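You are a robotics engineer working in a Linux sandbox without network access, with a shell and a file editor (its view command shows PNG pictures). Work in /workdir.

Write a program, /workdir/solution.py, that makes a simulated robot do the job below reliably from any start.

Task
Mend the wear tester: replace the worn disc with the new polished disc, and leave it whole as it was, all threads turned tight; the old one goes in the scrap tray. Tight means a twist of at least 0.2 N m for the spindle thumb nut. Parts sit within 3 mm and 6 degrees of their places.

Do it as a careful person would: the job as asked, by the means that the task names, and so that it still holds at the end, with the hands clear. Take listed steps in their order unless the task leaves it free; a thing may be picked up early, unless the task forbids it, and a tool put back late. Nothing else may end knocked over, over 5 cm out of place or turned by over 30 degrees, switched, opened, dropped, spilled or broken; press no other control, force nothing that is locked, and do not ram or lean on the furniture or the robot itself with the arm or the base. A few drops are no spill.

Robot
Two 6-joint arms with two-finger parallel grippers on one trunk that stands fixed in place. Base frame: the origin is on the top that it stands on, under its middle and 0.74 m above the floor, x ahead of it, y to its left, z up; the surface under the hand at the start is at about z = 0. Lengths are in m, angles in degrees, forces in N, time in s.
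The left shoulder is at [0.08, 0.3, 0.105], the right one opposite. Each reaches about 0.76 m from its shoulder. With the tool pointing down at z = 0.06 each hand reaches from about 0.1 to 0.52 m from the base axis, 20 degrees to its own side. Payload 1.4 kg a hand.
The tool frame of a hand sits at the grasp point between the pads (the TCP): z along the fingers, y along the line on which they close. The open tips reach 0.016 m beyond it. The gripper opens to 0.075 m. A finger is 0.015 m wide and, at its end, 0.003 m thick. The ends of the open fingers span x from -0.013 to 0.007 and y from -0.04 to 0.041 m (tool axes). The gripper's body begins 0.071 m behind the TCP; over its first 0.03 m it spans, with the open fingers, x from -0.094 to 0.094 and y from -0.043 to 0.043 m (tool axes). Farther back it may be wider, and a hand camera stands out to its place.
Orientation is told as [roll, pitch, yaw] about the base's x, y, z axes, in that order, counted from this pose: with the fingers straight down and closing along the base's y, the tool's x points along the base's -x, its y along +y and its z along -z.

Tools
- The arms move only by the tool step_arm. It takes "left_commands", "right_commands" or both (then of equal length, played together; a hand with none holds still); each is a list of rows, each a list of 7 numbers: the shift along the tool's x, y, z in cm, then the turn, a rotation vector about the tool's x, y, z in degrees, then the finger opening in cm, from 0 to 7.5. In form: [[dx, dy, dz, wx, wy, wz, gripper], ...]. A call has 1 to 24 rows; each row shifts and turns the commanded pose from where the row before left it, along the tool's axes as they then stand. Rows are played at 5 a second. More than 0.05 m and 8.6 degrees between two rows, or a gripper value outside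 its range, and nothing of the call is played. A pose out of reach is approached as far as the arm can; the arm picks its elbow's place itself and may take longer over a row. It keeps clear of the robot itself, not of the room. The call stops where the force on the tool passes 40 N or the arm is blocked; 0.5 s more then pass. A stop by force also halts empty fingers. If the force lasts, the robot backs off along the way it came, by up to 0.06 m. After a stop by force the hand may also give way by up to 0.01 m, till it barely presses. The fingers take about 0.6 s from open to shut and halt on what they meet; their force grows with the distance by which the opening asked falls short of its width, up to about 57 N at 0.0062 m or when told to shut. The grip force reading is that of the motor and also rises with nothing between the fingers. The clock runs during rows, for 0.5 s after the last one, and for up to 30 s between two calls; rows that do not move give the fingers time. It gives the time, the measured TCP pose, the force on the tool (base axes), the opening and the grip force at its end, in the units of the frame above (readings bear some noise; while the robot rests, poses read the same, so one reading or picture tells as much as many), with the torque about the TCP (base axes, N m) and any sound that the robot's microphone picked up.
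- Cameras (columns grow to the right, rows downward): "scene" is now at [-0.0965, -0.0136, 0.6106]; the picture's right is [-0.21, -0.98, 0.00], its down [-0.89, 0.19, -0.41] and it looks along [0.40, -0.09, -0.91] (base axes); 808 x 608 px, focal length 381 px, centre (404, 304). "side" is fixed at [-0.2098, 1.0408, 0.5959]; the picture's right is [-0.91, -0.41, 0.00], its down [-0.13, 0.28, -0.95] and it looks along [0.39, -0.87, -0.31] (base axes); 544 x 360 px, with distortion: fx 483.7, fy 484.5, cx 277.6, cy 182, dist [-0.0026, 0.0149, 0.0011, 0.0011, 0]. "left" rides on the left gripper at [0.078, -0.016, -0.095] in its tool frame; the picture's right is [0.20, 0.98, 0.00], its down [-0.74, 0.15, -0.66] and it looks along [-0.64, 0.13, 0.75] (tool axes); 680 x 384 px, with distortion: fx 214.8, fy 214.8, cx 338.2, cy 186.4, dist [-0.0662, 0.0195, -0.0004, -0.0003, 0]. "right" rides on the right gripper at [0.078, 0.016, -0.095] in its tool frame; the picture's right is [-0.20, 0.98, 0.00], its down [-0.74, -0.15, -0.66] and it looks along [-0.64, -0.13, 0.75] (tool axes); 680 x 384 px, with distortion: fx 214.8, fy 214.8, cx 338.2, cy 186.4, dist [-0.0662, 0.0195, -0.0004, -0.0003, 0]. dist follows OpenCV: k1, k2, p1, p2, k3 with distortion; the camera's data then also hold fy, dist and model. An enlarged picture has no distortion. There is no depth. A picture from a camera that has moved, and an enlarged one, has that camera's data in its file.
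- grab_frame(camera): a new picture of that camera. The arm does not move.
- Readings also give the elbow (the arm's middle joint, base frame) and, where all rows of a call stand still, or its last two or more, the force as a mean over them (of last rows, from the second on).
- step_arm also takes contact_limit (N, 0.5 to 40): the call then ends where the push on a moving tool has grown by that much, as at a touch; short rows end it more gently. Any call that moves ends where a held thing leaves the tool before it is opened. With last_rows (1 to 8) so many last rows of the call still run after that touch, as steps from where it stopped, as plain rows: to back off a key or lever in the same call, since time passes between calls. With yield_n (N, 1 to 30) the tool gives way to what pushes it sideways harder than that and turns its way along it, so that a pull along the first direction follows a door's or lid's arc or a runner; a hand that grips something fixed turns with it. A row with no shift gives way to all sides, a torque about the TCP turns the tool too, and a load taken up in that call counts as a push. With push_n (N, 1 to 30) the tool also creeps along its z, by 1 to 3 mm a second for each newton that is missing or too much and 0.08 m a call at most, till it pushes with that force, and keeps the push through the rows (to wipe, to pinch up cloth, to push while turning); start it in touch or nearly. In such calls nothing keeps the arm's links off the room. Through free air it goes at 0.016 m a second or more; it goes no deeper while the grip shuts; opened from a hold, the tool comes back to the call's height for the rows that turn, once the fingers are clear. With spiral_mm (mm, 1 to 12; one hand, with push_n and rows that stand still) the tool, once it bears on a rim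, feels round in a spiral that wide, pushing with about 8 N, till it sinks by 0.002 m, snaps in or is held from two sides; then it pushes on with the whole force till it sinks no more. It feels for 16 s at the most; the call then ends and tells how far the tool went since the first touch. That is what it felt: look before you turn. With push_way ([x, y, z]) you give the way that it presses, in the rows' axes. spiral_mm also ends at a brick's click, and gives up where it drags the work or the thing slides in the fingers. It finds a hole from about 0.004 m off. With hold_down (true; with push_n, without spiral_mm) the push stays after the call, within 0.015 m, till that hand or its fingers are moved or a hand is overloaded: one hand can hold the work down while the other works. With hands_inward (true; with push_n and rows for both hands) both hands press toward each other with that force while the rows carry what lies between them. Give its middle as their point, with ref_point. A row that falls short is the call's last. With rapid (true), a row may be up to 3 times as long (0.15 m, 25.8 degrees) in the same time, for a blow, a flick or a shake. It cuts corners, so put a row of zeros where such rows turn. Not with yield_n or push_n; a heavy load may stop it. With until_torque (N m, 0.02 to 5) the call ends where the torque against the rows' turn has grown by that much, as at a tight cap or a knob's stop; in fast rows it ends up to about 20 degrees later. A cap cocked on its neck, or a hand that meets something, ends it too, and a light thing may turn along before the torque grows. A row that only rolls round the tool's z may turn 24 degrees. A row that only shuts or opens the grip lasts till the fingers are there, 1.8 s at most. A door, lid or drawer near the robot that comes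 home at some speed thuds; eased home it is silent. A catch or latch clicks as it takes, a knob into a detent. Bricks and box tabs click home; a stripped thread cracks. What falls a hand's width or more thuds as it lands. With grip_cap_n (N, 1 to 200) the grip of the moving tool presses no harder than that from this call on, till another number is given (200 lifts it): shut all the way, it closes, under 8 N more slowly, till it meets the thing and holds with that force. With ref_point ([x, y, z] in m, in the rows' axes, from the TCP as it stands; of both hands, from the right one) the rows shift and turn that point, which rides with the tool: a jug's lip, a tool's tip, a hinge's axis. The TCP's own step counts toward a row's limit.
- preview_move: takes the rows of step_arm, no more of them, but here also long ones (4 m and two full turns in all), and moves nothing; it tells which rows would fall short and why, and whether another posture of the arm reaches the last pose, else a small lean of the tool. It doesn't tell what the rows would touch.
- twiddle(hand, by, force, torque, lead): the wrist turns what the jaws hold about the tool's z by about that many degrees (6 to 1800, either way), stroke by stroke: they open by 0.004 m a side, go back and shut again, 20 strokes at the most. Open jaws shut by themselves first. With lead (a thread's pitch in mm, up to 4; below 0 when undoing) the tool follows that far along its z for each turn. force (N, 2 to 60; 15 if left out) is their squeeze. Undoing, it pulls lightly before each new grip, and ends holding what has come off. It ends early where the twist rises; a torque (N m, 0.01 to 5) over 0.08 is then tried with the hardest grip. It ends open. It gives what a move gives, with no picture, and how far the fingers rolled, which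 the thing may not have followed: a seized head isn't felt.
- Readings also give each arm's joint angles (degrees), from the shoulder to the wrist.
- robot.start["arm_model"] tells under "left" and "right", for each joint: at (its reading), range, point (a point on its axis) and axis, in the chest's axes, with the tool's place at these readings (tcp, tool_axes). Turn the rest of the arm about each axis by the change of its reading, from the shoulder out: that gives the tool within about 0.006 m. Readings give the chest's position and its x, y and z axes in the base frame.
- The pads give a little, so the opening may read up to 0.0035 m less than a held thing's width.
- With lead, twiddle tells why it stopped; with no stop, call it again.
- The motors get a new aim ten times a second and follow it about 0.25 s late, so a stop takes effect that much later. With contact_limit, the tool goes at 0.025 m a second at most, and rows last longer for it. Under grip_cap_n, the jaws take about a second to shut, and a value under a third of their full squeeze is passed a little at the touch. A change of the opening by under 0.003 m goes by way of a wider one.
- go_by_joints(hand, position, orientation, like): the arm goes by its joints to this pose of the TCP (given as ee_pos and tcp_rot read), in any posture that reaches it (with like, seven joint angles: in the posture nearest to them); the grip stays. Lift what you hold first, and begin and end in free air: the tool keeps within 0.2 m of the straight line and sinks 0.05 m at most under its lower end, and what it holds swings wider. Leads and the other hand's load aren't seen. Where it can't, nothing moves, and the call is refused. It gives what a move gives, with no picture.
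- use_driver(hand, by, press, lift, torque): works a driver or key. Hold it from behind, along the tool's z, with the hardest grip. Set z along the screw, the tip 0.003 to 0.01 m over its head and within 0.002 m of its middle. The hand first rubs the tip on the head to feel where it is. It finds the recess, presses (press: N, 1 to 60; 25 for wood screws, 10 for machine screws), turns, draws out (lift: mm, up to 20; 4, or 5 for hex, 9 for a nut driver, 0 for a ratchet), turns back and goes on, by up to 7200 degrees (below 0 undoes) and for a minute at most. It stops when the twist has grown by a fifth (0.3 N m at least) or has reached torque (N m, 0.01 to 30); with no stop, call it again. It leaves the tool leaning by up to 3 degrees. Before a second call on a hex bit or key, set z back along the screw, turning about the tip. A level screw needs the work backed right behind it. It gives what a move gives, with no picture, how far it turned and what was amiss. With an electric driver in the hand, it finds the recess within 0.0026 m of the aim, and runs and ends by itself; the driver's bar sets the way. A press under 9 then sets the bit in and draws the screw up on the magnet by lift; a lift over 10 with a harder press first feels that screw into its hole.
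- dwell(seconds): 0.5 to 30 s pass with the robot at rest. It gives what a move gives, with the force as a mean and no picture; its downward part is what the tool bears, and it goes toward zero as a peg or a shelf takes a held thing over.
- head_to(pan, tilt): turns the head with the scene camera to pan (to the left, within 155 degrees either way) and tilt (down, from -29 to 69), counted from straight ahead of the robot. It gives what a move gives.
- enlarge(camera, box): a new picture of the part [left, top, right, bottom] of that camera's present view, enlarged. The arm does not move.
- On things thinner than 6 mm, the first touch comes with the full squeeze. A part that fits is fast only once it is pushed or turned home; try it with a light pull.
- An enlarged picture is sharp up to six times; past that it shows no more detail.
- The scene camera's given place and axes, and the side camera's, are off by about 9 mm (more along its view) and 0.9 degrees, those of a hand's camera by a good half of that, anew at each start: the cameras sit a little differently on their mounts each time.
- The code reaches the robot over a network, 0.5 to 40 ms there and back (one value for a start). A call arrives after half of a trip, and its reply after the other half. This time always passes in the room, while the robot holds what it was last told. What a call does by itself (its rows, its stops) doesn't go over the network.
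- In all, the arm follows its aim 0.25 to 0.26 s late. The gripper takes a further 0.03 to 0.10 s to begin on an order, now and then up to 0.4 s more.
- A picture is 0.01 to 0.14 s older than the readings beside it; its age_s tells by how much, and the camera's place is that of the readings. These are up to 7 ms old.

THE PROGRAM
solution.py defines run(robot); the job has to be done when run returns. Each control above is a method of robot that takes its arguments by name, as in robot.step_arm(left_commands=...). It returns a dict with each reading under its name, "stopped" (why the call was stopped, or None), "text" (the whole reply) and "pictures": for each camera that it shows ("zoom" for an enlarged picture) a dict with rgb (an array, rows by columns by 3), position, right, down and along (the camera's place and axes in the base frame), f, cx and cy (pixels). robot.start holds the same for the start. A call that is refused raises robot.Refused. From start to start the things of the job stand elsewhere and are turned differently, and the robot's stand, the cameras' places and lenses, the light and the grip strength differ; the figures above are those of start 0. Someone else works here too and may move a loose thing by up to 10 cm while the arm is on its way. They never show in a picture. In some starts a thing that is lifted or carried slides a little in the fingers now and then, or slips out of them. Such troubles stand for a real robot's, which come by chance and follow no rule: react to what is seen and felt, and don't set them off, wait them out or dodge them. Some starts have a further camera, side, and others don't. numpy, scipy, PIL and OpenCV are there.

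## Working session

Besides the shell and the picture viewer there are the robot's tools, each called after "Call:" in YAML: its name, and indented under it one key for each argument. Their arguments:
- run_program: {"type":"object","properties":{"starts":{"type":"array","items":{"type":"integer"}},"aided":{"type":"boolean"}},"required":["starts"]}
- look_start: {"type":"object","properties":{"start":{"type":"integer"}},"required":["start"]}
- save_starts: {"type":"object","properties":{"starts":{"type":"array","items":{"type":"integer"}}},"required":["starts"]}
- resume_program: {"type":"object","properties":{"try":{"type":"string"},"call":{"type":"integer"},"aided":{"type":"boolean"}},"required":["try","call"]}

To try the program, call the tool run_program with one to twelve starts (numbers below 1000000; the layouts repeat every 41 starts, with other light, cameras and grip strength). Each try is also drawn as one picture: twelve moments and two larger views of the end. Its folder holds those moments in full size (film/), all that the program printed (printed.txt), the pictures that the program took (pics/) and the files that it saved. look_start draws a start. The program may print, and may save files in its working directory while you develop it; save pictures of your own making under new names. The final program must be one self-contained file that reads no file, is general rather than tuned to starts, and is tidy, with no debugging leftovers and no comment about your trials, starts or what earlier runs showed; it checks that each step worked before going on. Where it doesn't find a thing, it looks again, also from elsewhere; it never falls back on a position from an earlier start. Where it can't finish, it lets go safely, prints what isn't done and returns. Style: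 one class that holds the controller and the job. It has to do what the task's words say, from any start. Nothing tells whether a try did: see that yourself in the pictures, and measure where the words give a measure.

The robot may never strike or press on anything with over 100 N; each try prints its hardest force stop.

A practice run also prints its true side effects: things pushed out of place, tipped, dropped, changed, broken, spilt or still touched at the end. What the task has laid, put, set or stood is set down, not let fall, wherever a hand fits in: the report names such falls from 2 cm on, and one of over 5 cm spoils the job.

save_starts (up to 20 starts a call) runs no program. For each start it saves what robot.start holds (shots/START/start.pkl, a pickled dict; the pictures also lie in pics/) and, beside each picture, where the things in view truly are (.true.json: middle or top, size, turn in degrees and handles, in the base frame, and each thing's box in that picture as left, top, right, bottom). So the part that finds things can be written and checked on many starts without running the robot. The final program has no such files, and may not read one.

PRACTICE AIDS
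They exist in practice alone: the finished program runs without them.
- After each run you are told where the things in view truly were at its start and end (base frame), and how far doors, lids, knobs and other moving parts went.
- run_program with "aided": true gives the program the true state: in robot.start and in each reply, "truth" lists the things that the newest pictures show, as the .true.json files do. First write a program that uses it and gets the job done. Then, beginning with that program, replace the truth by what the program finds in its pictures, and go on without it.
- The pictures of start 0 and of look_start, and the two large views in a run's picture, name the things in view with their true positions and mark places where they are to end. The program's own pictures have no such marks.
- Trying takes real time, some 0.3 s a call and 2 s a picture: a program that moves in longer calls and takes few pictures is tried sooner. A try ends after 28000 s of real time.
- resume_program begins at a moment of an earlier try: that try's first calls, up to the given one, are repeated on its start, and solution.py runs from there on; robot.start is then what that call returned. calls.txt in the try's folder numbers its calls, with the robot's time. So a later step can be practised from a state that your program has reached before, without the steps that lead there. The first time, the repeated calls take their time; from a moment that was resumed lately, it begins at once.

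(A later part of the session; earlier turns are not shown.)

View /workdir/dev/m.png

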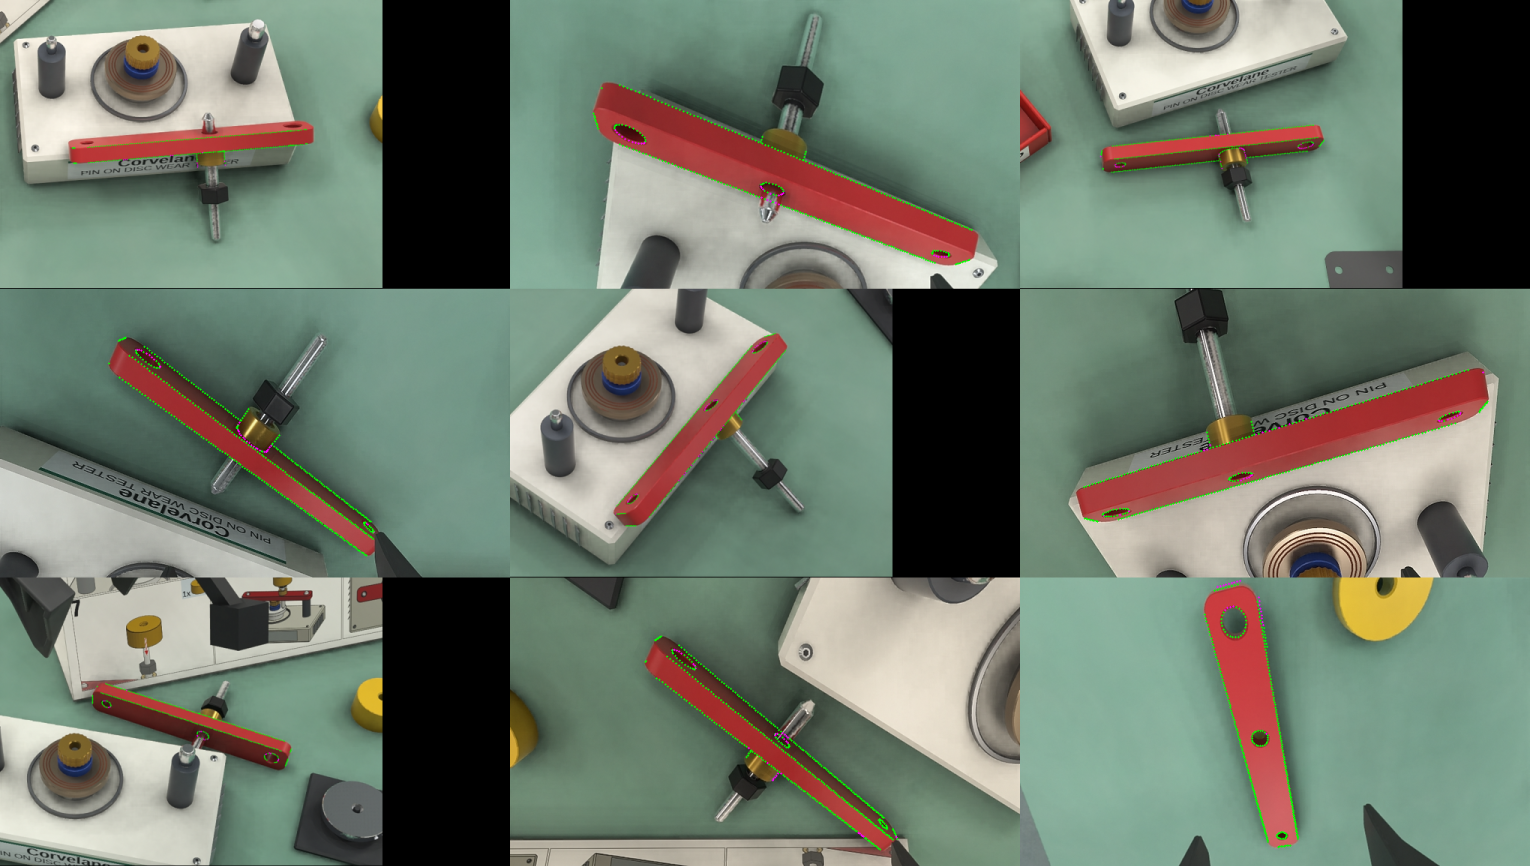

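```bash
cd /workdir; ls dev runs; wc -l dev/p*.py; cat dev/build.sh
```

```text
dev:
G.pkl
GF.pkl
GF2.pkl
all0.png
all1.png
ba.py
ba0.py
bak
bak22
build.sh
chk.py
e1.py
e2.py
e3.py
e_3.py
e_4.py
e_5.py
e_big.py
e_big2.py
ed.py
fing0.py
fing1.py
geo.py
hook.py
kin.py
layouts.json
lg.sh
load.py
m.png
mk.sh
mo.py
mosaic.py
p1_math.py
p2_shapes.py
p3_vision.py
p4_things.py
p5_arms.py
p6_table.py
p7_job.py
prog.py
refit.py
sf.py
t1.py
t10.py
t11.py
t12.py
t13.py
t14.py
t2.py
t20.py
t21.py
t22.py
t3.py
t4.py
t5.py
t6.py
t7.py
t8.py
t9.py
tplan.py
tu.py
tv.py
tw.py
tx.py
vis0.py
x_nut.py
x_nut2.py
x_prev.py
x_sp.py

runs:
003_start0
004_start3
005_start9
006_start8
007_start24
007_start36
007_start9
008_start9
009_start9
010_start9
011_start9
012_start9
013_start9
014_start9
015_start9
016_start9
017_start9
018_start9
019_start9
020_start1
020_start10
020_start23
020_start6
021_start1
021_start11
021_start12
021_start13
021_start15
021_start2
021_start23
021_start39
021_start4
021_start5
021_start6
021_start7
022_start1
022_start12
022_start15
022_start16
022_start17
022_start18
022_start19
022_start23
022_start3
022_start7
022_start8
023_start12
024_start1
024_start12
024_start15
024_start16
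024_start18
024_start19
024_start23
024_start3
024_start7
024_start8
    97 dev/p1_math.py
    81 dev/p2_shapes.py
   223 dev/p3_vision.py
   217 dev/p4_things.py
    61 dev/p5_arms.py
   150 dev/p6_table.py
   979 dev/p7_job.py
  1808 dev/prog.py
  3616 total
#!/bin/bash
# build.sh            -> solution.py with the dev hook; build.sh final -> without; extra args: python lines appended
cd /workdir/dev; cat p1_math.py p2_shapes.py p3_vision.py p4_things.py p5_arms.py p6_table.py p7_job.py > /workdir/dev/prog.py
if [ "$1" = final ]; then cp prog.py ../solution.py; else cat prog.py hook.py > ../solution.py; for l in "$@"; do echo "$l" >> ../solution.py; done; fi
python3 -m py_compile ../solution.py
```

```bash
cd /workdir/dev; cat p1_math.py p2_shapes.py
```

```text
from functools import lru_cache
from itertools import product
from types import SimpleNamespace as NS

import cv2
import numpy as np
from scipy.ndimage import distance_transform_edt, gaussian_filter1d, maximum_filter
from scipy.spatial import ConvexHull
from scipy.spatial.transform import Rotation

MM = 1e-3
DEG = np.pi / 180
UP = np.array([0.0, 0.0, 1.0])
FINGERS_DOWN = np.diag([-1.0, 1.0, -1.0, 1.0])


# ---------------------------------------------------------------- poses (4 x 4 matrices)

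def shift(x=0.0, y=0.0, z=0.0):
    T = np.eye(4)
    T[:3, 3] = x, y, z
    return T


def turn(x=0.0, y=0.0, z=0.0):
    """Pose from a rotation vector in degrees."""
    return motion([0, 0, 0, x * DEG, y * DEG, z * DEG])


def motion(d):
    """Pose from a shift (m) and a rotation vector (rad)."""
    T = shift(*d[:3])
    T[:3, :3] = cv2.Rodrigues(np.array(d[3:], float))[0]
    return T


def rotvec(T):
    return Rotation.from_matrix(T[:3, :3]).as_rotvec()


def inv(T):
    out = np.eye(4)
    out[:3, :3] = T[:3, :3].T
    out[:3, 3] = -T[:3, :3].T @ T[:3, 3]
    return out


def carry(T, points):
    return np.asarray(points) @ T[:3, :3].T + T[:3, 3]


def at(T, position):
    """The orientation of T at another position."""
    out = T.copy()
    out[:3, 3] = position
    return out


def raised(T, height):
    return shift(z=height) @ T


def unit(v):
    return v / np.maximum(np.linalg.norm(v, axis=-1, keepdims=True), 1e-12)


def wrap(angle, period=360.0):
    return (angle + period / 2) % period - period / 2


def yaw_of(T):
    return np.arctan2(T[1, 0], T[0, 0]) / DEG


def tilt_of(T):
    return np.arccos(np.clip(T[2, 2], -1, 1)) / DEG


def upright(T, height):
    """T stood upright at this height."""
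    return shift(T[0, 3], T[1, 3], height) @ turn(z=yaw_of(T))


def difference(A, B):
    """The shift and rotation vector, in base axes, that lead from B to A."""
    return np.r_[A[:3, 3] - B[:3, 3], rotvec(A @ inv(B))]


def nudged(T, d):
    return at(motion(d) @ T, T[:3, 3] + d[:3])


def blend(A, B, s):
    """The pose a share s of the way from A to B."""
    T = A @ motion(np.r_[0, 0, 0, s * rotvec(inv(A) @ B)])
    return at(T, A[:3, 3] + s * (B[:3, 3] - A[:3, 3]))


# ---------------------------------------------------------------- shapes (given in mm)

GREEN, WHITE, RED, PALE = (135, 170, 145), (230, 226, 216), (200, 38, 46), (160, 170, 160)
YELLOW, BLUE, BRASS = (232, 190, 35), (32, 52, 140), (175, 135, 50)
DARK, BROWN, STRIPE, METAL = (62, 62, 66), (135, 100, 80), (25, 95, 70), (np.nan,) * 3


def solid(corners, colour, lines=(), rings=(), barrel=None, wire=0.0, outline_only=False):
    """A convex body and those of its edges that are looked for. With no corners it is a mere
    mark, or a wire of the given radius."""
    corners = np.array(corners, float).reshape(-1, 3) * MM
    planes = np.unique(ConvexHull(corners).equations.round(7), axis=0) if len(corners) else None
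    return NS(corners=corners, planes=planes, colour=np.array(colour, float), wire=wire * MM,
              outline_only=outline_only, lines=[np.array(line, float) * MM for line in lines],
              rings=[np.array(ring, float) * MM for ring in rings],
              barrel=None if barrel is None else np.array(barrel, float) * MM)


def cylinder(radius, z0, z1, colour, x=0.0, edges='top foot side', bevel=0.0, outline_only=False):
    """An upright cylinder; its rims are taken at the middle of their bevel."""
    rim, foot, top = radius - bevel / 2, z0 + bevel / 2, z1 - bevel / 2
    corners = [(x + rim * np.cos(a), rim * np.sin(a), z) for a in np.arange(32) * np.pi / 16 for z in (foot, top)]
    rings = [(x, 0, z, rim) for name, z in (('foot', foot), ('top', top)) if name in edges]
    barrel = (x, radius, radius, z0 + bevel, z1 - bevel) if 'side' in edges else None
    return solid(corners, colour, rings=rings, barrel=barrel, outline_only=outline_only)


def cone(r0, z0, r1, z1, colour):
    """An upright cone from radius r0 at z0 to a blunt tip of radius r1 at z1."""
    corners = [(r * np.cos(a), r * np.sin(a), z) for a in np.arange(16) * np.pi / 8 for r, z in ((r0, z0), (r1, z1))]
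    return solid(corners, colour, rings=[(0, 0, z1, r1)], barrel=(0, r0, r1, z0, z1))


def block(x0, x1, y0, y1, z0, z1, colour, corner=0.0, bevel=0.0, edges=True):
    """An upright box whose upright edges are cut by corner and whose level ones by bevel."""
    levels = [(z0, bevel), (z0 + bevel, 0), (z1 - bevel, 0), (z1, bevel)] if bevel else [(z0, 0), (z1, 0)]
    lines = []
    for z, inset in levels:
        lines += [[(x0 + corner, y, z), (x1 - corner, y, z)] for y in (y0 + inset, y1 - inset)]
        lines += [[(x, y0 + corner, z), (x, y1 - corner, z)] for x in (x0 + inset, x1 - inset)]
    return solid(lines, colour, lines if edges else (), outline_only=bevel > 0)


def hexagon(across, z0, z1, colour):
    """An upright six-sided prism with two flats facing along y."""
    rim = [(across / 3 ** 0.5 * np.cos(a), across / 3 ** 0.5 * np.sin(a)) for a in np.arange(7) * np.pi / 3]
    lines = [[(*a, z), (*b, z)] for a, b in zip(rim, rim[1:]) for z in (z0, z1)]
    return solid(lines, colour, lines + [[(*a, z0), (*a, z1)] for a in rim[1:]], outline_only=True)


def corners_of(bodies):
    return np.vstack([carry(T, solid.corners) for solids, T in bodies for solid in solids])


def surface_points(solids, spacing):
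    """Points spread over the faces of the solids."""
    clouds = []
    for corners in (s.corners for s in solids if len(s.corners)):
        for a, b, c in corners[ConvexHull(corners).simplices]:
            n = int(max(np.linalg.norm(b - a), np.linalg.norm(c - a), np.linalg.norm(c - b)) / spacing) + 1
            u, v = np.triu_indices(n + 1)
            clouds.append(a + np.outer(u / n, b - a) + np.outer(1 - v / n, c - a))
    points = np.vstack(clouds)
    return points[np.unique((points / spacing).round(), axis=0, return_index=True)[1]]


def distance_to_bodies(points, bodies):
    """Each point's distance to the nearest solid (a lower bound, negative inside)."""
    nearest = np.full(len(points), np.inf)
    for solids, T in bodies:
        local = carry(inv(T), points)
        for solid in solids:
            if solid.planes is not None:
                nearest = np.minimum(nearest, (solid.planes[:, :3] @ local.T + solid.planes[:, 3:]).max(0))
    return nearest


def distance_to_segment(points, a, b):
    s = np.clip((points - a) @ (b - a) / max((b - a) @ (b - a), 1e-9), 0, 1)
    return np.linalg.norm(points - a - np.outer(s, b - a), axis=1)
```

```bash
cd /workdir/dev; cat p3_vision.py p4_things.py
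```

```text
# ---------------------------------------------------------------- fitting shapes to pictures

def make_view(picture, pose=None):
    """A picture with its lens; pose is the camera's (x right, y down, z along the view)."""
    if pose is None:
        axes = np.array([picture['right'], picture['down'], picture['along']]).T
        pose = shift(*picture['position'])
        pose[:3, :3] = Rotation.from_matrix(axes).as_matrix()
    rgb = np.asarray(picture['rgb'], np.float32)
    return NS(rgb=rgb, pose=pose, dist=picture.get('dist'), size=np.array(rgb.shape[1::-1]),
              f=np.array([picture['f'], picture.get('fy', picture['f'])]),
              c=np.array([picture['cx'], picture['cy']]) - 0.5)


def project(view, points):
    local = carry(inv(view.pose), points)
    xy = local[..., :2] / np.maximum(local[..., 2:], MM)
    if view.dist is not None:
        k1, k2, p1, p2, k3 = view.dist
        x, y = xy[..., 0], xy[..., 1]
        r2 = np.minimum(x * x + y * y, 6.0)
        gain = 1 + r2 * (k1 + r2 * (k2 + r2 * k3))
        xy = np.stack([x * gain + 2 * p1 * x * y + p2 * (r2 + 2 * x * x),
                       y * gain + 2 * p2 * x * y + p1 * (r2 + 2 * y * y)], -1)
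    return xy * view.f + view.c


def in_picture(view, pixels, margin=0.0):
    return np.all((pixels >= margin) & (pixels <= view.size - 1 - margin), -1)


def magnification(view, points):
    """Pixels a metre at these points."""
    return view.f[0] / np.median(np.linalg.norm(points - view.pose[:3, 3], axis=-1))


def back_project(view, pixels, height):
    """Where the rays through these pixels meet a level plane."""
    xy = (np.asarray(pixels, float).reshape(-1, 2) - view.c) / view.f
    if view.dist is not None:
        xy = cv2.undistortPoints(xy[:, None], np.eye(3), np.array(view.dist, float))[:, 0]
    rays = np.c_[xy, np.ones(len(xy))] @ view.pose[:3, :3].T
    eye = view.pose[:3, 3]
    return eye + rays * ((height - eye[2]) / np.minimum(rays[:, 2], -1e-6))[:, None]


def sample(image, pixels):
    grid = np.asarray(pixels, np.float32).reshape(len(pixels), -1, 2)
    values = cv2.remap(image, grid, None, cv2.INTER_LINEAR, borderMode=cv2.BORDER_REPLICATE)
    return values.reshape(np.shape(pixels)[:-1] + image.shape[2:])


def cast(bodies, eye, points, grow=0.0):
    """For rays from the eye through the points: the first hit (1 = at the point) and its colour."""
    first = np.full(len(points), np.inf)
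    colour = np.full((len(points), 3), np.nan)
    for solids, T in bodies:
        origin = carry(inv(T), eye)
        rays = carry(inv(T), points) - origin
        for solid in solids:
            if solid.planes is None:
                continue
            slope = rays @ solid.planes[:, :3].T
            outside = solid.planes[:, :3] @ origin + solid.planes[:, 3] - grow
            t = -outside / np.where(np.abs(slope) < 1e-12, 1e-12, slope)
            entries = np.where(slope < 0, t, -np.inf)
            enter, leave = entries.max(1), np.where(slope < 0, np.inf, t).min(1)
            hit = (enter < leave) & (enter > 0) & (enter < first)
            facing_up = solid.planes[entries[hit].argmax(1), :3] @ T[2, :3]
            first[hit] = enter[hit]
            colour[hit] = np.outer(0.75 + 0.25 * np.maximum(facing_up, 0), solid.colour)
    return first, colour


def contours(bodies, eye, spacing):
    """Points and tangents along the bodies' edges and silhouettes, and each point's solid."""
    points, tangents, owners = [], [], []
    for solids, T in bodies:
        origin = carry(inv(T), eye)
        for solid in solids:
            lines, curves = list(solid.lines), []
            if solid.barrel is not None:
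                x, r0, r1, z0, z1 = solid.barrel
                away = origin[:2] - (x, 0)
                radius = r0 + (r1 - r0) * (origin[2] - z0) / (z1 - z0)
                spread = np.arccos(np.clip(radius / max(np.linalg.norm(away), 1e-9), -1, 1))
                for a in np.arctan2(away[1], away[0]) + np.array([spread, -spread]):
                    lines.append(np.array([(x + r * np.cos(a), r * np.sin(a), z) for r, z in ((r0, z0), (r1, z1))]))
            for a, b in lines:
                n = max(int(np.linalg.norm(b - a) / spacing + 0.37), 1)
                curves.append((a + np.outer((np.arange(n) + 0.75) / (n + 0.5), b - a), np.tile(unit(b - a), (n, 1))))
            for x, y, z, radius in solid.rings:
                n = max(int(2 * np.pi * radius / spacing + 0.37), 12)
                cos, sin = np.cos(np.arange(n) * 2 * np.pi / n), np.sin(np.arange(n) * 2 * np.pi / n)
                curves.append((np.c_[x + radius * cos, y + radius * sin, np.full(n, z)], np.c_[-sin, cos, 0 * cos]))
            for curve, tangent in curves:
                for side in (1, -1) if solid.wire else (1,):
                    outward = unit(np.cross(side * tangent, curve - origin))
                    points.append(carry(T, curve + solid.wire * outward))
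                    tangents.append(side * tangent @ T[:3, :3].T)
                    owners += [solid] * len(curve)
    return np.vstack(points), np.vstack(tangents), owners


def visible_edges(view, bodies, others, spacing):
    """Edge points of the bodies that this view shows, with the change of colour across each."""
    eye, scene = view.pose[:3, 3], bodies + others
    points, tangents, owners = contours(bodies, eye, spacing)
    ahead = (points - eye) @ view.pose[:3, 2] > 0.02
    index = np.flatnonzero(ahead & in_picture(view, project(view, points), 3))
    wire = np.array([owners[i].wire for i in index])
    clearance = (cast(scene, eye, points[index], -0.35 * MM)[0] - 1) * np.linalg.norm(points[index] - eye, axis=1)
    index = index[clearance > -2 * wire]
    points, across = points[index], unit(np.cross(tangents[index], points[index] - eye))
    pixels = project(view, points)
    along = unit(project(view, points + 0.1 * MM * tangents[index]) - pixels)
    normal = np.c_[-along[:, 1], along[:, 0]]
    normal *= np.sign(np.sum(normal * (project(view, points + MM * across) - pixels), 1))[:, None]
    (far_a, colour_a), (far_b, colour_b) = (cast(scene, eye, points + side * 0.8 * MM * across) for side in (-1, 1))
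    far_a, far_b = ((far - 1) * np.linalg.norm(points - eye, axis=1) for far in (far_a, far_b))
    keep = np.minimum(far_a, far_b) > -9 * MM
    for k, i in enumerate(index):
        if owners[i].wire:
            colour_a[k] = owners[i].colour
        elif owners[i].planes is None:
            colour_a[k] = np.nan
        elif owners[i].outline_only:
            keep[k] &= np.ptp(np.nan_to_num(unit(np.array([colour_a[k], colour_b[k]]))), axis=0).max() > 1e-6
    change = colour_b - colour_a
    keep &= ~(np.linalg.norm(change, axis=1) < 12)
    return NS(index=index[keep], points=points[keep], pixels=pixels[keep], normal=normal[keep],
              along=along[keep], change=unit(change[keep]))


def edge_strength(gradient, change):
    """How well colour gradients (edge, place, rgb) match the expected changes; 0 to 1."""
    size = np.linalg.norm(gradient, axis=-1)
    signed = np.sum(gradient * change[:, None], -1)
    signed = np.where(signed > 0.45 * size, signed, 0.0)
    strength = np.where(np.isnan(change[:, :1]), 0.6 * size, signed)
    return strength / (strength + 12.0)


def match_edges(view, edges, reach):
    """Pixel offset along each normal to the best picture edge, and that edge's strength."""
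    steps = np.arange(-reach - 3, reach + 3.01, 0.5)
    line = edges.pixels[:, None] + steps[:, None] * edges.normal[:, None]
    profile = sum(sample(view.rgb, line + k * edges.along[:, None]) for k in (-1.5, 0, 1.5)) / 3
    strength = edge_strength(2 * gaussian_filter1d(profile, 1.6, axis=1, order=1), edges.change)
    left, mid, right = strength[:, :-2], strength[:, 1:-1], strength[:, 2:]
    peaks = (mid > left) & (mid >= right) & (mid > 0.17) & (np.abs(steps[1:-1]) <= reach)
    merit = peaks * mid * np.exp(-0.5 * (steps[1:-1] / (0.7 * reach)) ** 2)
    rows, best = np.arange(len(merit)), merit.argmax(1)
    a, b, c = left[rows, best], mid[rows, best], right[rows, best]
    fine = np.clip(0.25 * (a - c) / np.minimum(a - 2 * b + c, -1e-9), -0.25, 0.25)
    return steps[1:-1][best] + fine, np.where(merit[rows, best] > 0, b, 0.0)


def likely_shifts(view, edges, reach, count):
    """The picture shifts, up to reach pixels, at which the expected edges show best."""
    pick = np.linspace(0, len(edges.pixels) - 1, min(len(edges.pixels), 260)).astype(int)
    step = max(reach / 16, 1.0)
    soft = cv2.GaussianBlur(view.rgb, (0, 0), step)
    span = np.arange(-reach, reach + 0.01, step)
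    grid = np.stack(np.meshgrid(span, span), -1).reshape(-1, 2)
    spots, reach_out = edges.pixels[pick, None] + grid, step * edges.normal[pick, None]
    gradient = (sample(soft, spots + reach_out) - sample(soft, spots - reach_out)) / 2
    score = edge_strength(gradient, edges.change[pick]).mean(0).reshape(len(span), -1)
    peaks = np.flatnonzero((score == maximum_filter(score, 5)) & (score > 0.75 * score.max()))
    return grid[peaks[np.argsort(-score.ravel()[peaks])][:count]]


def pixel_jacobian(view, points, pivot):
    """Pixels per small motion of the points, the motion given in the pivot's frame."""
    base = project(view, points)
    moved = [carry(pivot @ motion(1e-5 * e) @ inv(pivot), points) for e in np.eye(6)]
    return np.stack([(project(view, m) - base) / 1e-5 for m in moved], -1)


def fit_shapes(view, bodies, others, pivot, sigma, search, spacing):
    """Moves the bodies as one until their edges lie on those in the view.

    sigma is the expected error (3 shifts, 3 turns in the pivot's frame) and search the farthest
    that an edge may be off (m). Gives the motion, the share of edges found and their number.
    """
    prior = np.diag(1 / np.square(sigma))

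    def moved(d):
        D = pivot @ motion(d) @ inv(pivot)
        return D, [(solids, D @ T) for solids, T in bodies]

    def refine(d, reaches):
        for reach in reaches:
            D, now = moved(d)
            edges = visible_edges(view, now, others, spacing)
            if len(edges.points) == 0:
                return NS(d=d, motion=D, count=0, share=0.0, merit=0.0, evidence=0.0)
            scale = max(0.55 * MM * magnification(view, edges.points), 1.0)
            offset, strength = match_edges(view, edges, reach * scale)
            J = pixel_jacobian(view, edges.points, at(pivot, carry(D, pivot[:3, 3])))
            J, offset = np.einsum('ni,nij->nj', edges.normal, J) / np.sqrt(scale), offset / np.sqrt(scale)
            step = np.zeros(6)
            for width in np.array([1.6, 1.2, 0.9, 0.7, 0.7]) * reach:
                weight = strength * np.maximum(1 - ((offset - J @ step) / width) ** 2, 0) ** 2
                information = J.T @ (weight[:, None] * J) + prior
                step = np.linalg.solve(information, J.T @ (weight * offset) - prior @ d)
            d = np.r_[d[:3] + step[:3], rotvec(motion(step) @ motion(d))]
        good = (strength > 0) & (np.abs(offset - J @ step) < 1.0)
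        return NS(d=d, motion=moved(d)[0], count=int(good.sum()), share=good.mean(),
                  merit=weight.sum() / (len(good) + 20), evidence=weight.sum() - 0.2 * len(good))

    edges = visible_edges(view, bodies, others, spacing)
    starts = [np.zeros(6)]
    if len(edges.points) >= 8:
        reach = search * magnification(view, edges.points)
        if reach > 4:
            J = pixel_jacobian(view, edges.points, pivot)
            gain = np.linalg.solve(np.einsum('nij,nik->jk', J, J) / len(J) + prior, J.mean(0).T)
            starts += [gain @ s for s in likely_shifts(view, edges, reach, 3) if np.abs(s).max() > 2]
    best = max((refine(d, (7, 5, 3.5)) for d in starts), key=lambda found: found.merit)
    return refine(best.d, (3, 2.5, 2))



@lru_cache
def finger_solids(gap):
    """Both fingers in the tool frame, with the outline that the hand's own camera sees."""
    tip_in, tip_out, tip_far = (6.9, 0, 16), (6.85, 3.16, 14.2), (-5.75, 0, 15.8)
    bend, shoulder, root_far = (7.2, 7.6, -11.6), (7.2, 23.5, -49.6), (-49.4, 0, -44.5)
    middle = (-25.6, 0, -11.6)
    solids = []
    for side in (-1, 1):
        def place(*points):
            return [(x, side * (gap / MM / 2 + y), z) for x, y, z in points]
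        solids += [solid(place(tip_in, tip_out, tip_far, bend, middle, (7.2, 0, -11.6), (-20, 7.6, -11.6)), DARK,
                         [place(tip_out, bend), place(tip_in, tip_far), place(tip_far, middle)]),
                   solid(place(bend, middle, (7.2, 0, -11.6), shoulder, root_far, (7.2, 0, -62), (7.2, 26, -62),
                               (-60, 0, -62), (-60, 22, -62)), DARK,
                         [place(bend, (7.2, 21.1, -43.9)), place(middle, (-42.3, 0, -34.6))])]
    return solids


GRIPPER_BODY = [block(-94, 8, -46, 46, -100, -67, DARK, edges=False), cylinder(32, -165, -100, DARK, -44, edges='')]
CAMERA_BODY = [block(8, 98, -40, 40, -125, -72, DARK, edges=False)]
BACKDROP = [block(-2000, 2000, -2000, 2000, 300, 320, PALE, edges=False),
            block(-400, -380, -2000, 2000, -2000, 300, PALE, edges=False)]
TABLE = ([block(-2000, 2000, -2000, 2000, -20, 0, GREEN, edges=False)], np.eye(4))
POLE = (np.zeros(3), 0.6 * UP, 0.06)
FINGERTIP = np.array([1, 0, 16]) * MM
WIDE_OPEN, FINGER_ROOM = 75 * MM, 10 * MM
WAYPOINT = np.array([6, 0.025, 0.025, 6, 6, 6])  # a way's points lie this far apart, in an arm's polar terms
MOST_LAG = np.array([15 * MM] * 3 + [4 * DEG] * 3)


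@lru_cache
def hand_cloud(gap):
    return np.vstack([surface_points(finger_solids(gap), 8 * MM), surface_points(GRIPPER_BODY + CAMERA_BODY, 0.02)])


def thing(solids, outline, height, colour, symmetry, **traits):
    """A thing with its origin on its foot. outline: (x0, x1, y0, y1) from above; symmetry: the turn that leaves
    it the same (0 if round)."""
    return NS(solids=solids, outline=np.array(outline) * MM, height=height * MM, colour=colour, symmetry=symmetry,
              spacing=np.clip((outline[1] - outline[0]) / 50, 1.2, 2.5) * MM, **{'waist': height / 2 * MM, **traits})


def loose_part(solids, size, colour, tips, leans, symmetry=0, waist=None, rests=(0, 90), sway=50):
    """A thing of a size (length, width, height) that is gripped across its width, with the fingertips at the
    height tips and the tool leaning by one of leans, the best first. Its body's middle is at the height waist.
    It can rest at the tilts in rests, and falls back to them from as far as sway."""
    length, width, height = size
    return thing(solids, (-length / 2, length / 2, -width / 2, width / 2), height, colour, symmetry,
                 width=width * MM, waist=(waist or height / 2) * MM, tips=tips * MM, leans=leans,
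                 rests=rests, sway=sway, reversible=waist is None)


def bore(radius, *levels, x=0.0):
    """The mouths of an upright hole."""
    return solid([], METAL, rings=[(x, 0, z, radius) for z in levels])


# The tester's frame: origin on the table under the spindle, x along the bridge toward the pin.
THINGS = {
    'tester': thing([block(-99.7, 119.7, -67, 56.7, 4.5, 44, WHITE, 4, 1.8),
                     solid([], DARK, rings=[(0, 0, 45.9, 38.5)], wire=1.9),
                     solid([], STRIPE, [[(-60, -66.8, 35.6), (80, -66.8, 35.6)]], wire=1.0),
                     cylinder(10.8, 44, 93, DARK, -72, 'foot side'), cylinder(10.8, 44, 93, DARK, 88, 'foot side'),
                     cylinder(4, 93, 109, METAL, -72, ''), cylinder(6, 93, 109, METAL, 88, ''),
                     cylinder(20, 44, 58, METAL, edges=''), cylinder(4, 58, 82, METAL, edges='')],
                    (-100, 120, -67, 57), 44, WHITE, 360),
    'stand': thing([block(-42, 42, -42, 42, 2.4, 4.5, DARK, 2, 0.7), cylinder(20, 4.5, 16, DARK, edges='')],
                   (-42, 42, -42, 42), 16, DARK, 90),
    'tray': thing([block(-59, 59, -59, 59, 0, 4, RED, edges=False)]
                  + [block(*wall, 0, 27.5, RED, 0.5, 0.8) for a, b in ((-60, -54), (54, 60))
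                     for wall in ((a, b, -60, 60), (-60, 60, a, b))], (-60, 60, -60, 60), 28, RED, 90),
    'bridge': loose_part([block(-94, 94, -14, 14, 0.3, 11.8, RED, 7), cylinder(10.7, 11.8, 24, BRASS, 15, 'foot side'),
                          bore(4.5, 0.3, 11.8, x=-80), bore(6.5, 0.3, 11.8, x=80), bore(5.6, 0.3, x=15)],
                         (188, 28, 24), RED, 1.5, (0, 5, 10), 360, waist=6, rests=(0, 90, 180)),
    'pin': loose_part([cone(4.9, 5, 0.8, 0, METAL), cylinder(4.9, 5, 58.6, METAL, edges='side'),
                       hexagon(21, 58.6, 69.8, DARK), cylinder(3.9, 69.8, 100, METAL, edges='side'),
                       cone(3.9, 100, 2.75, 102, METAL)], (24, 22, 102), DARK, 54, (), 60, waist=64, rests=(81,)),
    'weight': loose_part([cylinder(24, 0, 24, YELLOW, bevel=0.8)], (48, 48, 24), YELLOW, 3, (20, 25, 30, 35)),
    'nut': loose_part([cylinder(12.9, 4.3, 15, BRASS), cylinder(7.7, 0, 4.3, METAL, edges='foot side'), bore(5, 15),
                       bore(4.3, 0)], (26.6, 26.6, 15), BRASS, 4.5, (0,), waist=9.6, rests=(0, 90, 180), sway=20),
    'washer': loose_part([cylinder(14, 0, 8, BLUE, bevel=0.6), bore(4.5, 8)], (28, 28, 8), BLUE, 0.8, (0, 5, 10)),
    'worn disc': loose_part([cylinder(29, 0, 8, METAL, bevel=0.8), bore(4.7, 8)], (58, 58, 8), BROWN, -1,
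                            (10, 17, 24, 30, 3)),
    'new disc': loose_part([cylinder(29, 0.6, 8.2, METAL, bevel=0.8), bore(4.4, 8)], (58, 58, 8), PALE, -3,
                           (8, 15, 0, 22, -10, -20, -30)),
}
BRIDGE = THINGS['bridge']

# (part, what it sits on): x and z of its seat, and the height at which it comes free (mm).
SEATS = {('weight', 'pin'): (0, 70, 102), ('pin', 'bridge'): (15, -27, 24), ('bridge', 'tester'): (8, 93, 109),
         ('nut', 'tester'): (0, 74, 83.5), ('washer', 'tester'): (0, 66, 83.5), ('worn disc', 'tester'): (0, 58, 83.5),
         ('new disc', 'tester'): (0, 58, 83.5), ('new disc', 'stand'): (0, 16, 24), ('worn disc', 'tray'): (0, 4, 28)}
AS_FOUND = {'weight': 'pin', 'pin': 'bridge', 'bridge': 'tester', 'nut': 'tester', 'washer': 'tester',
            'worn disc': 'tester', 'new disc': 'stand'}
STEPS = [('weight', 'table'), ('bridge', 'table'), ('nut', 'table'), ('washer', 'table'), ('worn disc', 'tray'),
         ('new disc', 'tester'), ('washer', 'tester'), ('nut', 'tester'), ('bridge', 'tester'), ('weight', 'pin')]
PITCH, THREAD, NUT_OPENING = 1.25 * MM, 8 * MM, 56 * MM
PRESS = 16 * MM  # the most that the aim leads a load that is set down; the joints give about 1 N a millimetre
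TIGHT = 0.45  # N m as read, which includes the joints' friction
LEVELS = np.array([0, 4, 44, 58, 66, 105]) * MM  # of the faces on which a dropped part can come to rest
TABLE_LEAN, MOST_LEAN = 38, 52  # of the tool: where its body would meet the table, and at the very most
# The pin stays in the bridge's bush. How far its tip is under the bridge, by what bears the bridge:
BUSH = SEATS['pin', 'bridge'][0] * MM
PIN_DROP = {'tester': 27 * MM, 'table': 0.0, 'hand': 34.6 * MM}


def seat(name, support):
    x, z, _ = SEATS[name, support]
    return shift(x * MM, 0, z * MM)


def engagement(name, support):
    """How far a part has to rise to come free of its support."""
    _, z, free = SEATS.get((name, support), (0, 0, 0))
    return (free - z) * MM


def grip_on(part, lean, tips):
    """The tool's pose in a part's frame, heading along its x, the lowest fingertip at the height tips."""
    T = turn(y=-lean) @ FINGERS_DOWN
    return at(T, (tips + 6 * MM * np.sin(abs(lean) * DEG)) * UP - T[:3, :3] @ FINGERTIP)


def centred(part, held, planned):
    """A part's pose in the tool frame once the fingers have pushed it to their middle and squared it."""
    squared = turn(y=rotvec(held @ inv(planned))[1] / DEG) @ planned
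    return at(squared, np.where([0, 1, 0], middle(part, planned), middle(part, held))) @ shift(z=-part.waist)


def middle(part, T):
    return carry(T, part.waist * UP)


def lowest(solids, T):
    return corners_of([(solids, T)])[:, 2].min()


def flipped(part, T):
    return T @ shift(z=part.height) @ turn(x=180)


def tipped(part, T, tilt):
    """T turned about the part's middle so that its axis leans this far from the vertical."""
    hinge, pivot = unit(np.cross(UP, T[:3, 2]) + 1e-9 * T[:3, 1]), middle(part, T)
    return shift(*pivot) @ turn(*(tilt - tilt_of(T)) * hinge) @ shift(*-pivot) @ T


def nearest_rest(part, T):
    """The tilt at which a part can rest that is near to its tilt at T, or None."""
    tilt = min(tilt_of(T), 180 - tilt_of(T)) if part.reversible else tilt_of(T)
    return next((rest for rest in part.rests if abs(tilt - rest) < (4 if part is BRIDGE else 10)), None)


def bears(ground, centre, level):
    """Whether one of the ground bodies has a face at this level under the centre."""
    below, above = distance_to_bodies(np.array([[*centre[:2], level + z] for z in (-MM, 3 * MM)]), ground)
    return below < 5 * MM and abs(above - 3 * MM) < 1.5 * MM


def settled(part, T, ground):
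    """The pose near T in which a part stands or lies on a level face of the ground bodies, if there is one."""
    if part.reversible and tilt_of(T) > 90:
        T = flipped(part, T)
    if nearest_rest(part, T) is not None:
        T = tipped(part, T, nearest_rest(part, T))
    low = T[2, 3] if tilt_of(T) < 1 else lowest(part.solids, T)
    drops = [low - level for level in LEVELS if abs(low - level) < 10 * MM and bears(ground, middle(part, T), level)]
    return raised(T, -min(drops, key=abs, default=0.0))


def lies(part):
    """The ways in which a part may lie, as poses about its middle; the bridge's length stays along x."""
    if part is BRIDGE:
        ways = [turn(z=yaw) @ turn(x=roll) for yaw in (0, 180) for roll in range(0, 360, 45)]
    elif part is THINGS['pin']:
        ways = [turn(z=yaw) @ turn(y=part.rests[0]) for yaw in range(0, 360, 12)]
    else:
        ways = [turn()] + [turn(z=yaw) @ turn(y=25) for yaw in range(0, 360, 90)]
        ways += [turn(z=yaw) @ turn(y=90) for yaw in range(0, 180, 30)]
        ways += [way @ turn(x=180) for way in ways if not part.reversible]
    return [way @ shift(z=-part.waist) for way in ways]


def grips_around(part, T):
    """Tool poses that take a part lying anyhow, across its width or its height, each with the width gripped."""
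    if part is BRIDGE:
        closings = [(shift(-0.022, 0, part.waist) @ turn(x=roll), 2 * part.waist if roll % 180 else part.width)
                    for roll in range(0, 360, 90)]
    else:
        closings = [(shift(z=part.waist) @ turn(z=spin), part.width) for spin in range(0, 360, 15)]
        closings += [(shift(z=part.height / 2) @ turn(x=roll), part.height) for roll in (90, -90)]
    for local, width in closings:
        straight = T @ local
        y = straight[:3, 1].copy()
        if abs(y[2]) < 0.72 - 0.27 * (part is not BRIDGE) and width < WIDE_OPEN:
            z = unit(y * y[2] - UP)
            straight[:3, :3] = np.transpose([np.cross(y, z), y, z])
            for lean in np.linspace(-TABLE_LEAN, TABLE_LEAN, 9):
                tool = straight @ turn(y=lean) @ shift(z=-7 * MM)
                yield raised(tool, max(lowest(part.solids, T) + MM - lowest(finger_solids(width), tool), 0)), width


def resting_grip(part, held):
    """How to set down a part that has the pose held in the tool frame: so that it comes to rest as nearly upright
    as the tool can lean. Gives the tool's pose over the spot, the part's tilt then and the tilt that it falls to."""
    if part.reversible and held[2, 2] > 0:
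        held = flipped(part, held)
    hinge = unit(np.cross(held[2, :3] * (part is not BRIDGE, 1, 0) + (0, 1e-9, 0), -UP))
    for rest in part.rests:
        for off in sorted(range(-part.sway, part.sway + 1, 2), key=abs):
            T = turn(*(rest + off) * hinge)
            tool = shift(*-middle(part, T)[:2], -lowest(part.solids, T)) @ T @ inv(held)
            if tilt_of(tool) > 180 - MOST_LEAN and lowest(GRIPPER_BODY + CAMERA_BODY, tool) > 4 * MM:
                return NS(tool=tool, tilt=rest + off, rest=rest)
    raise RuntimeError('the part sits too badly in the fingers')
```

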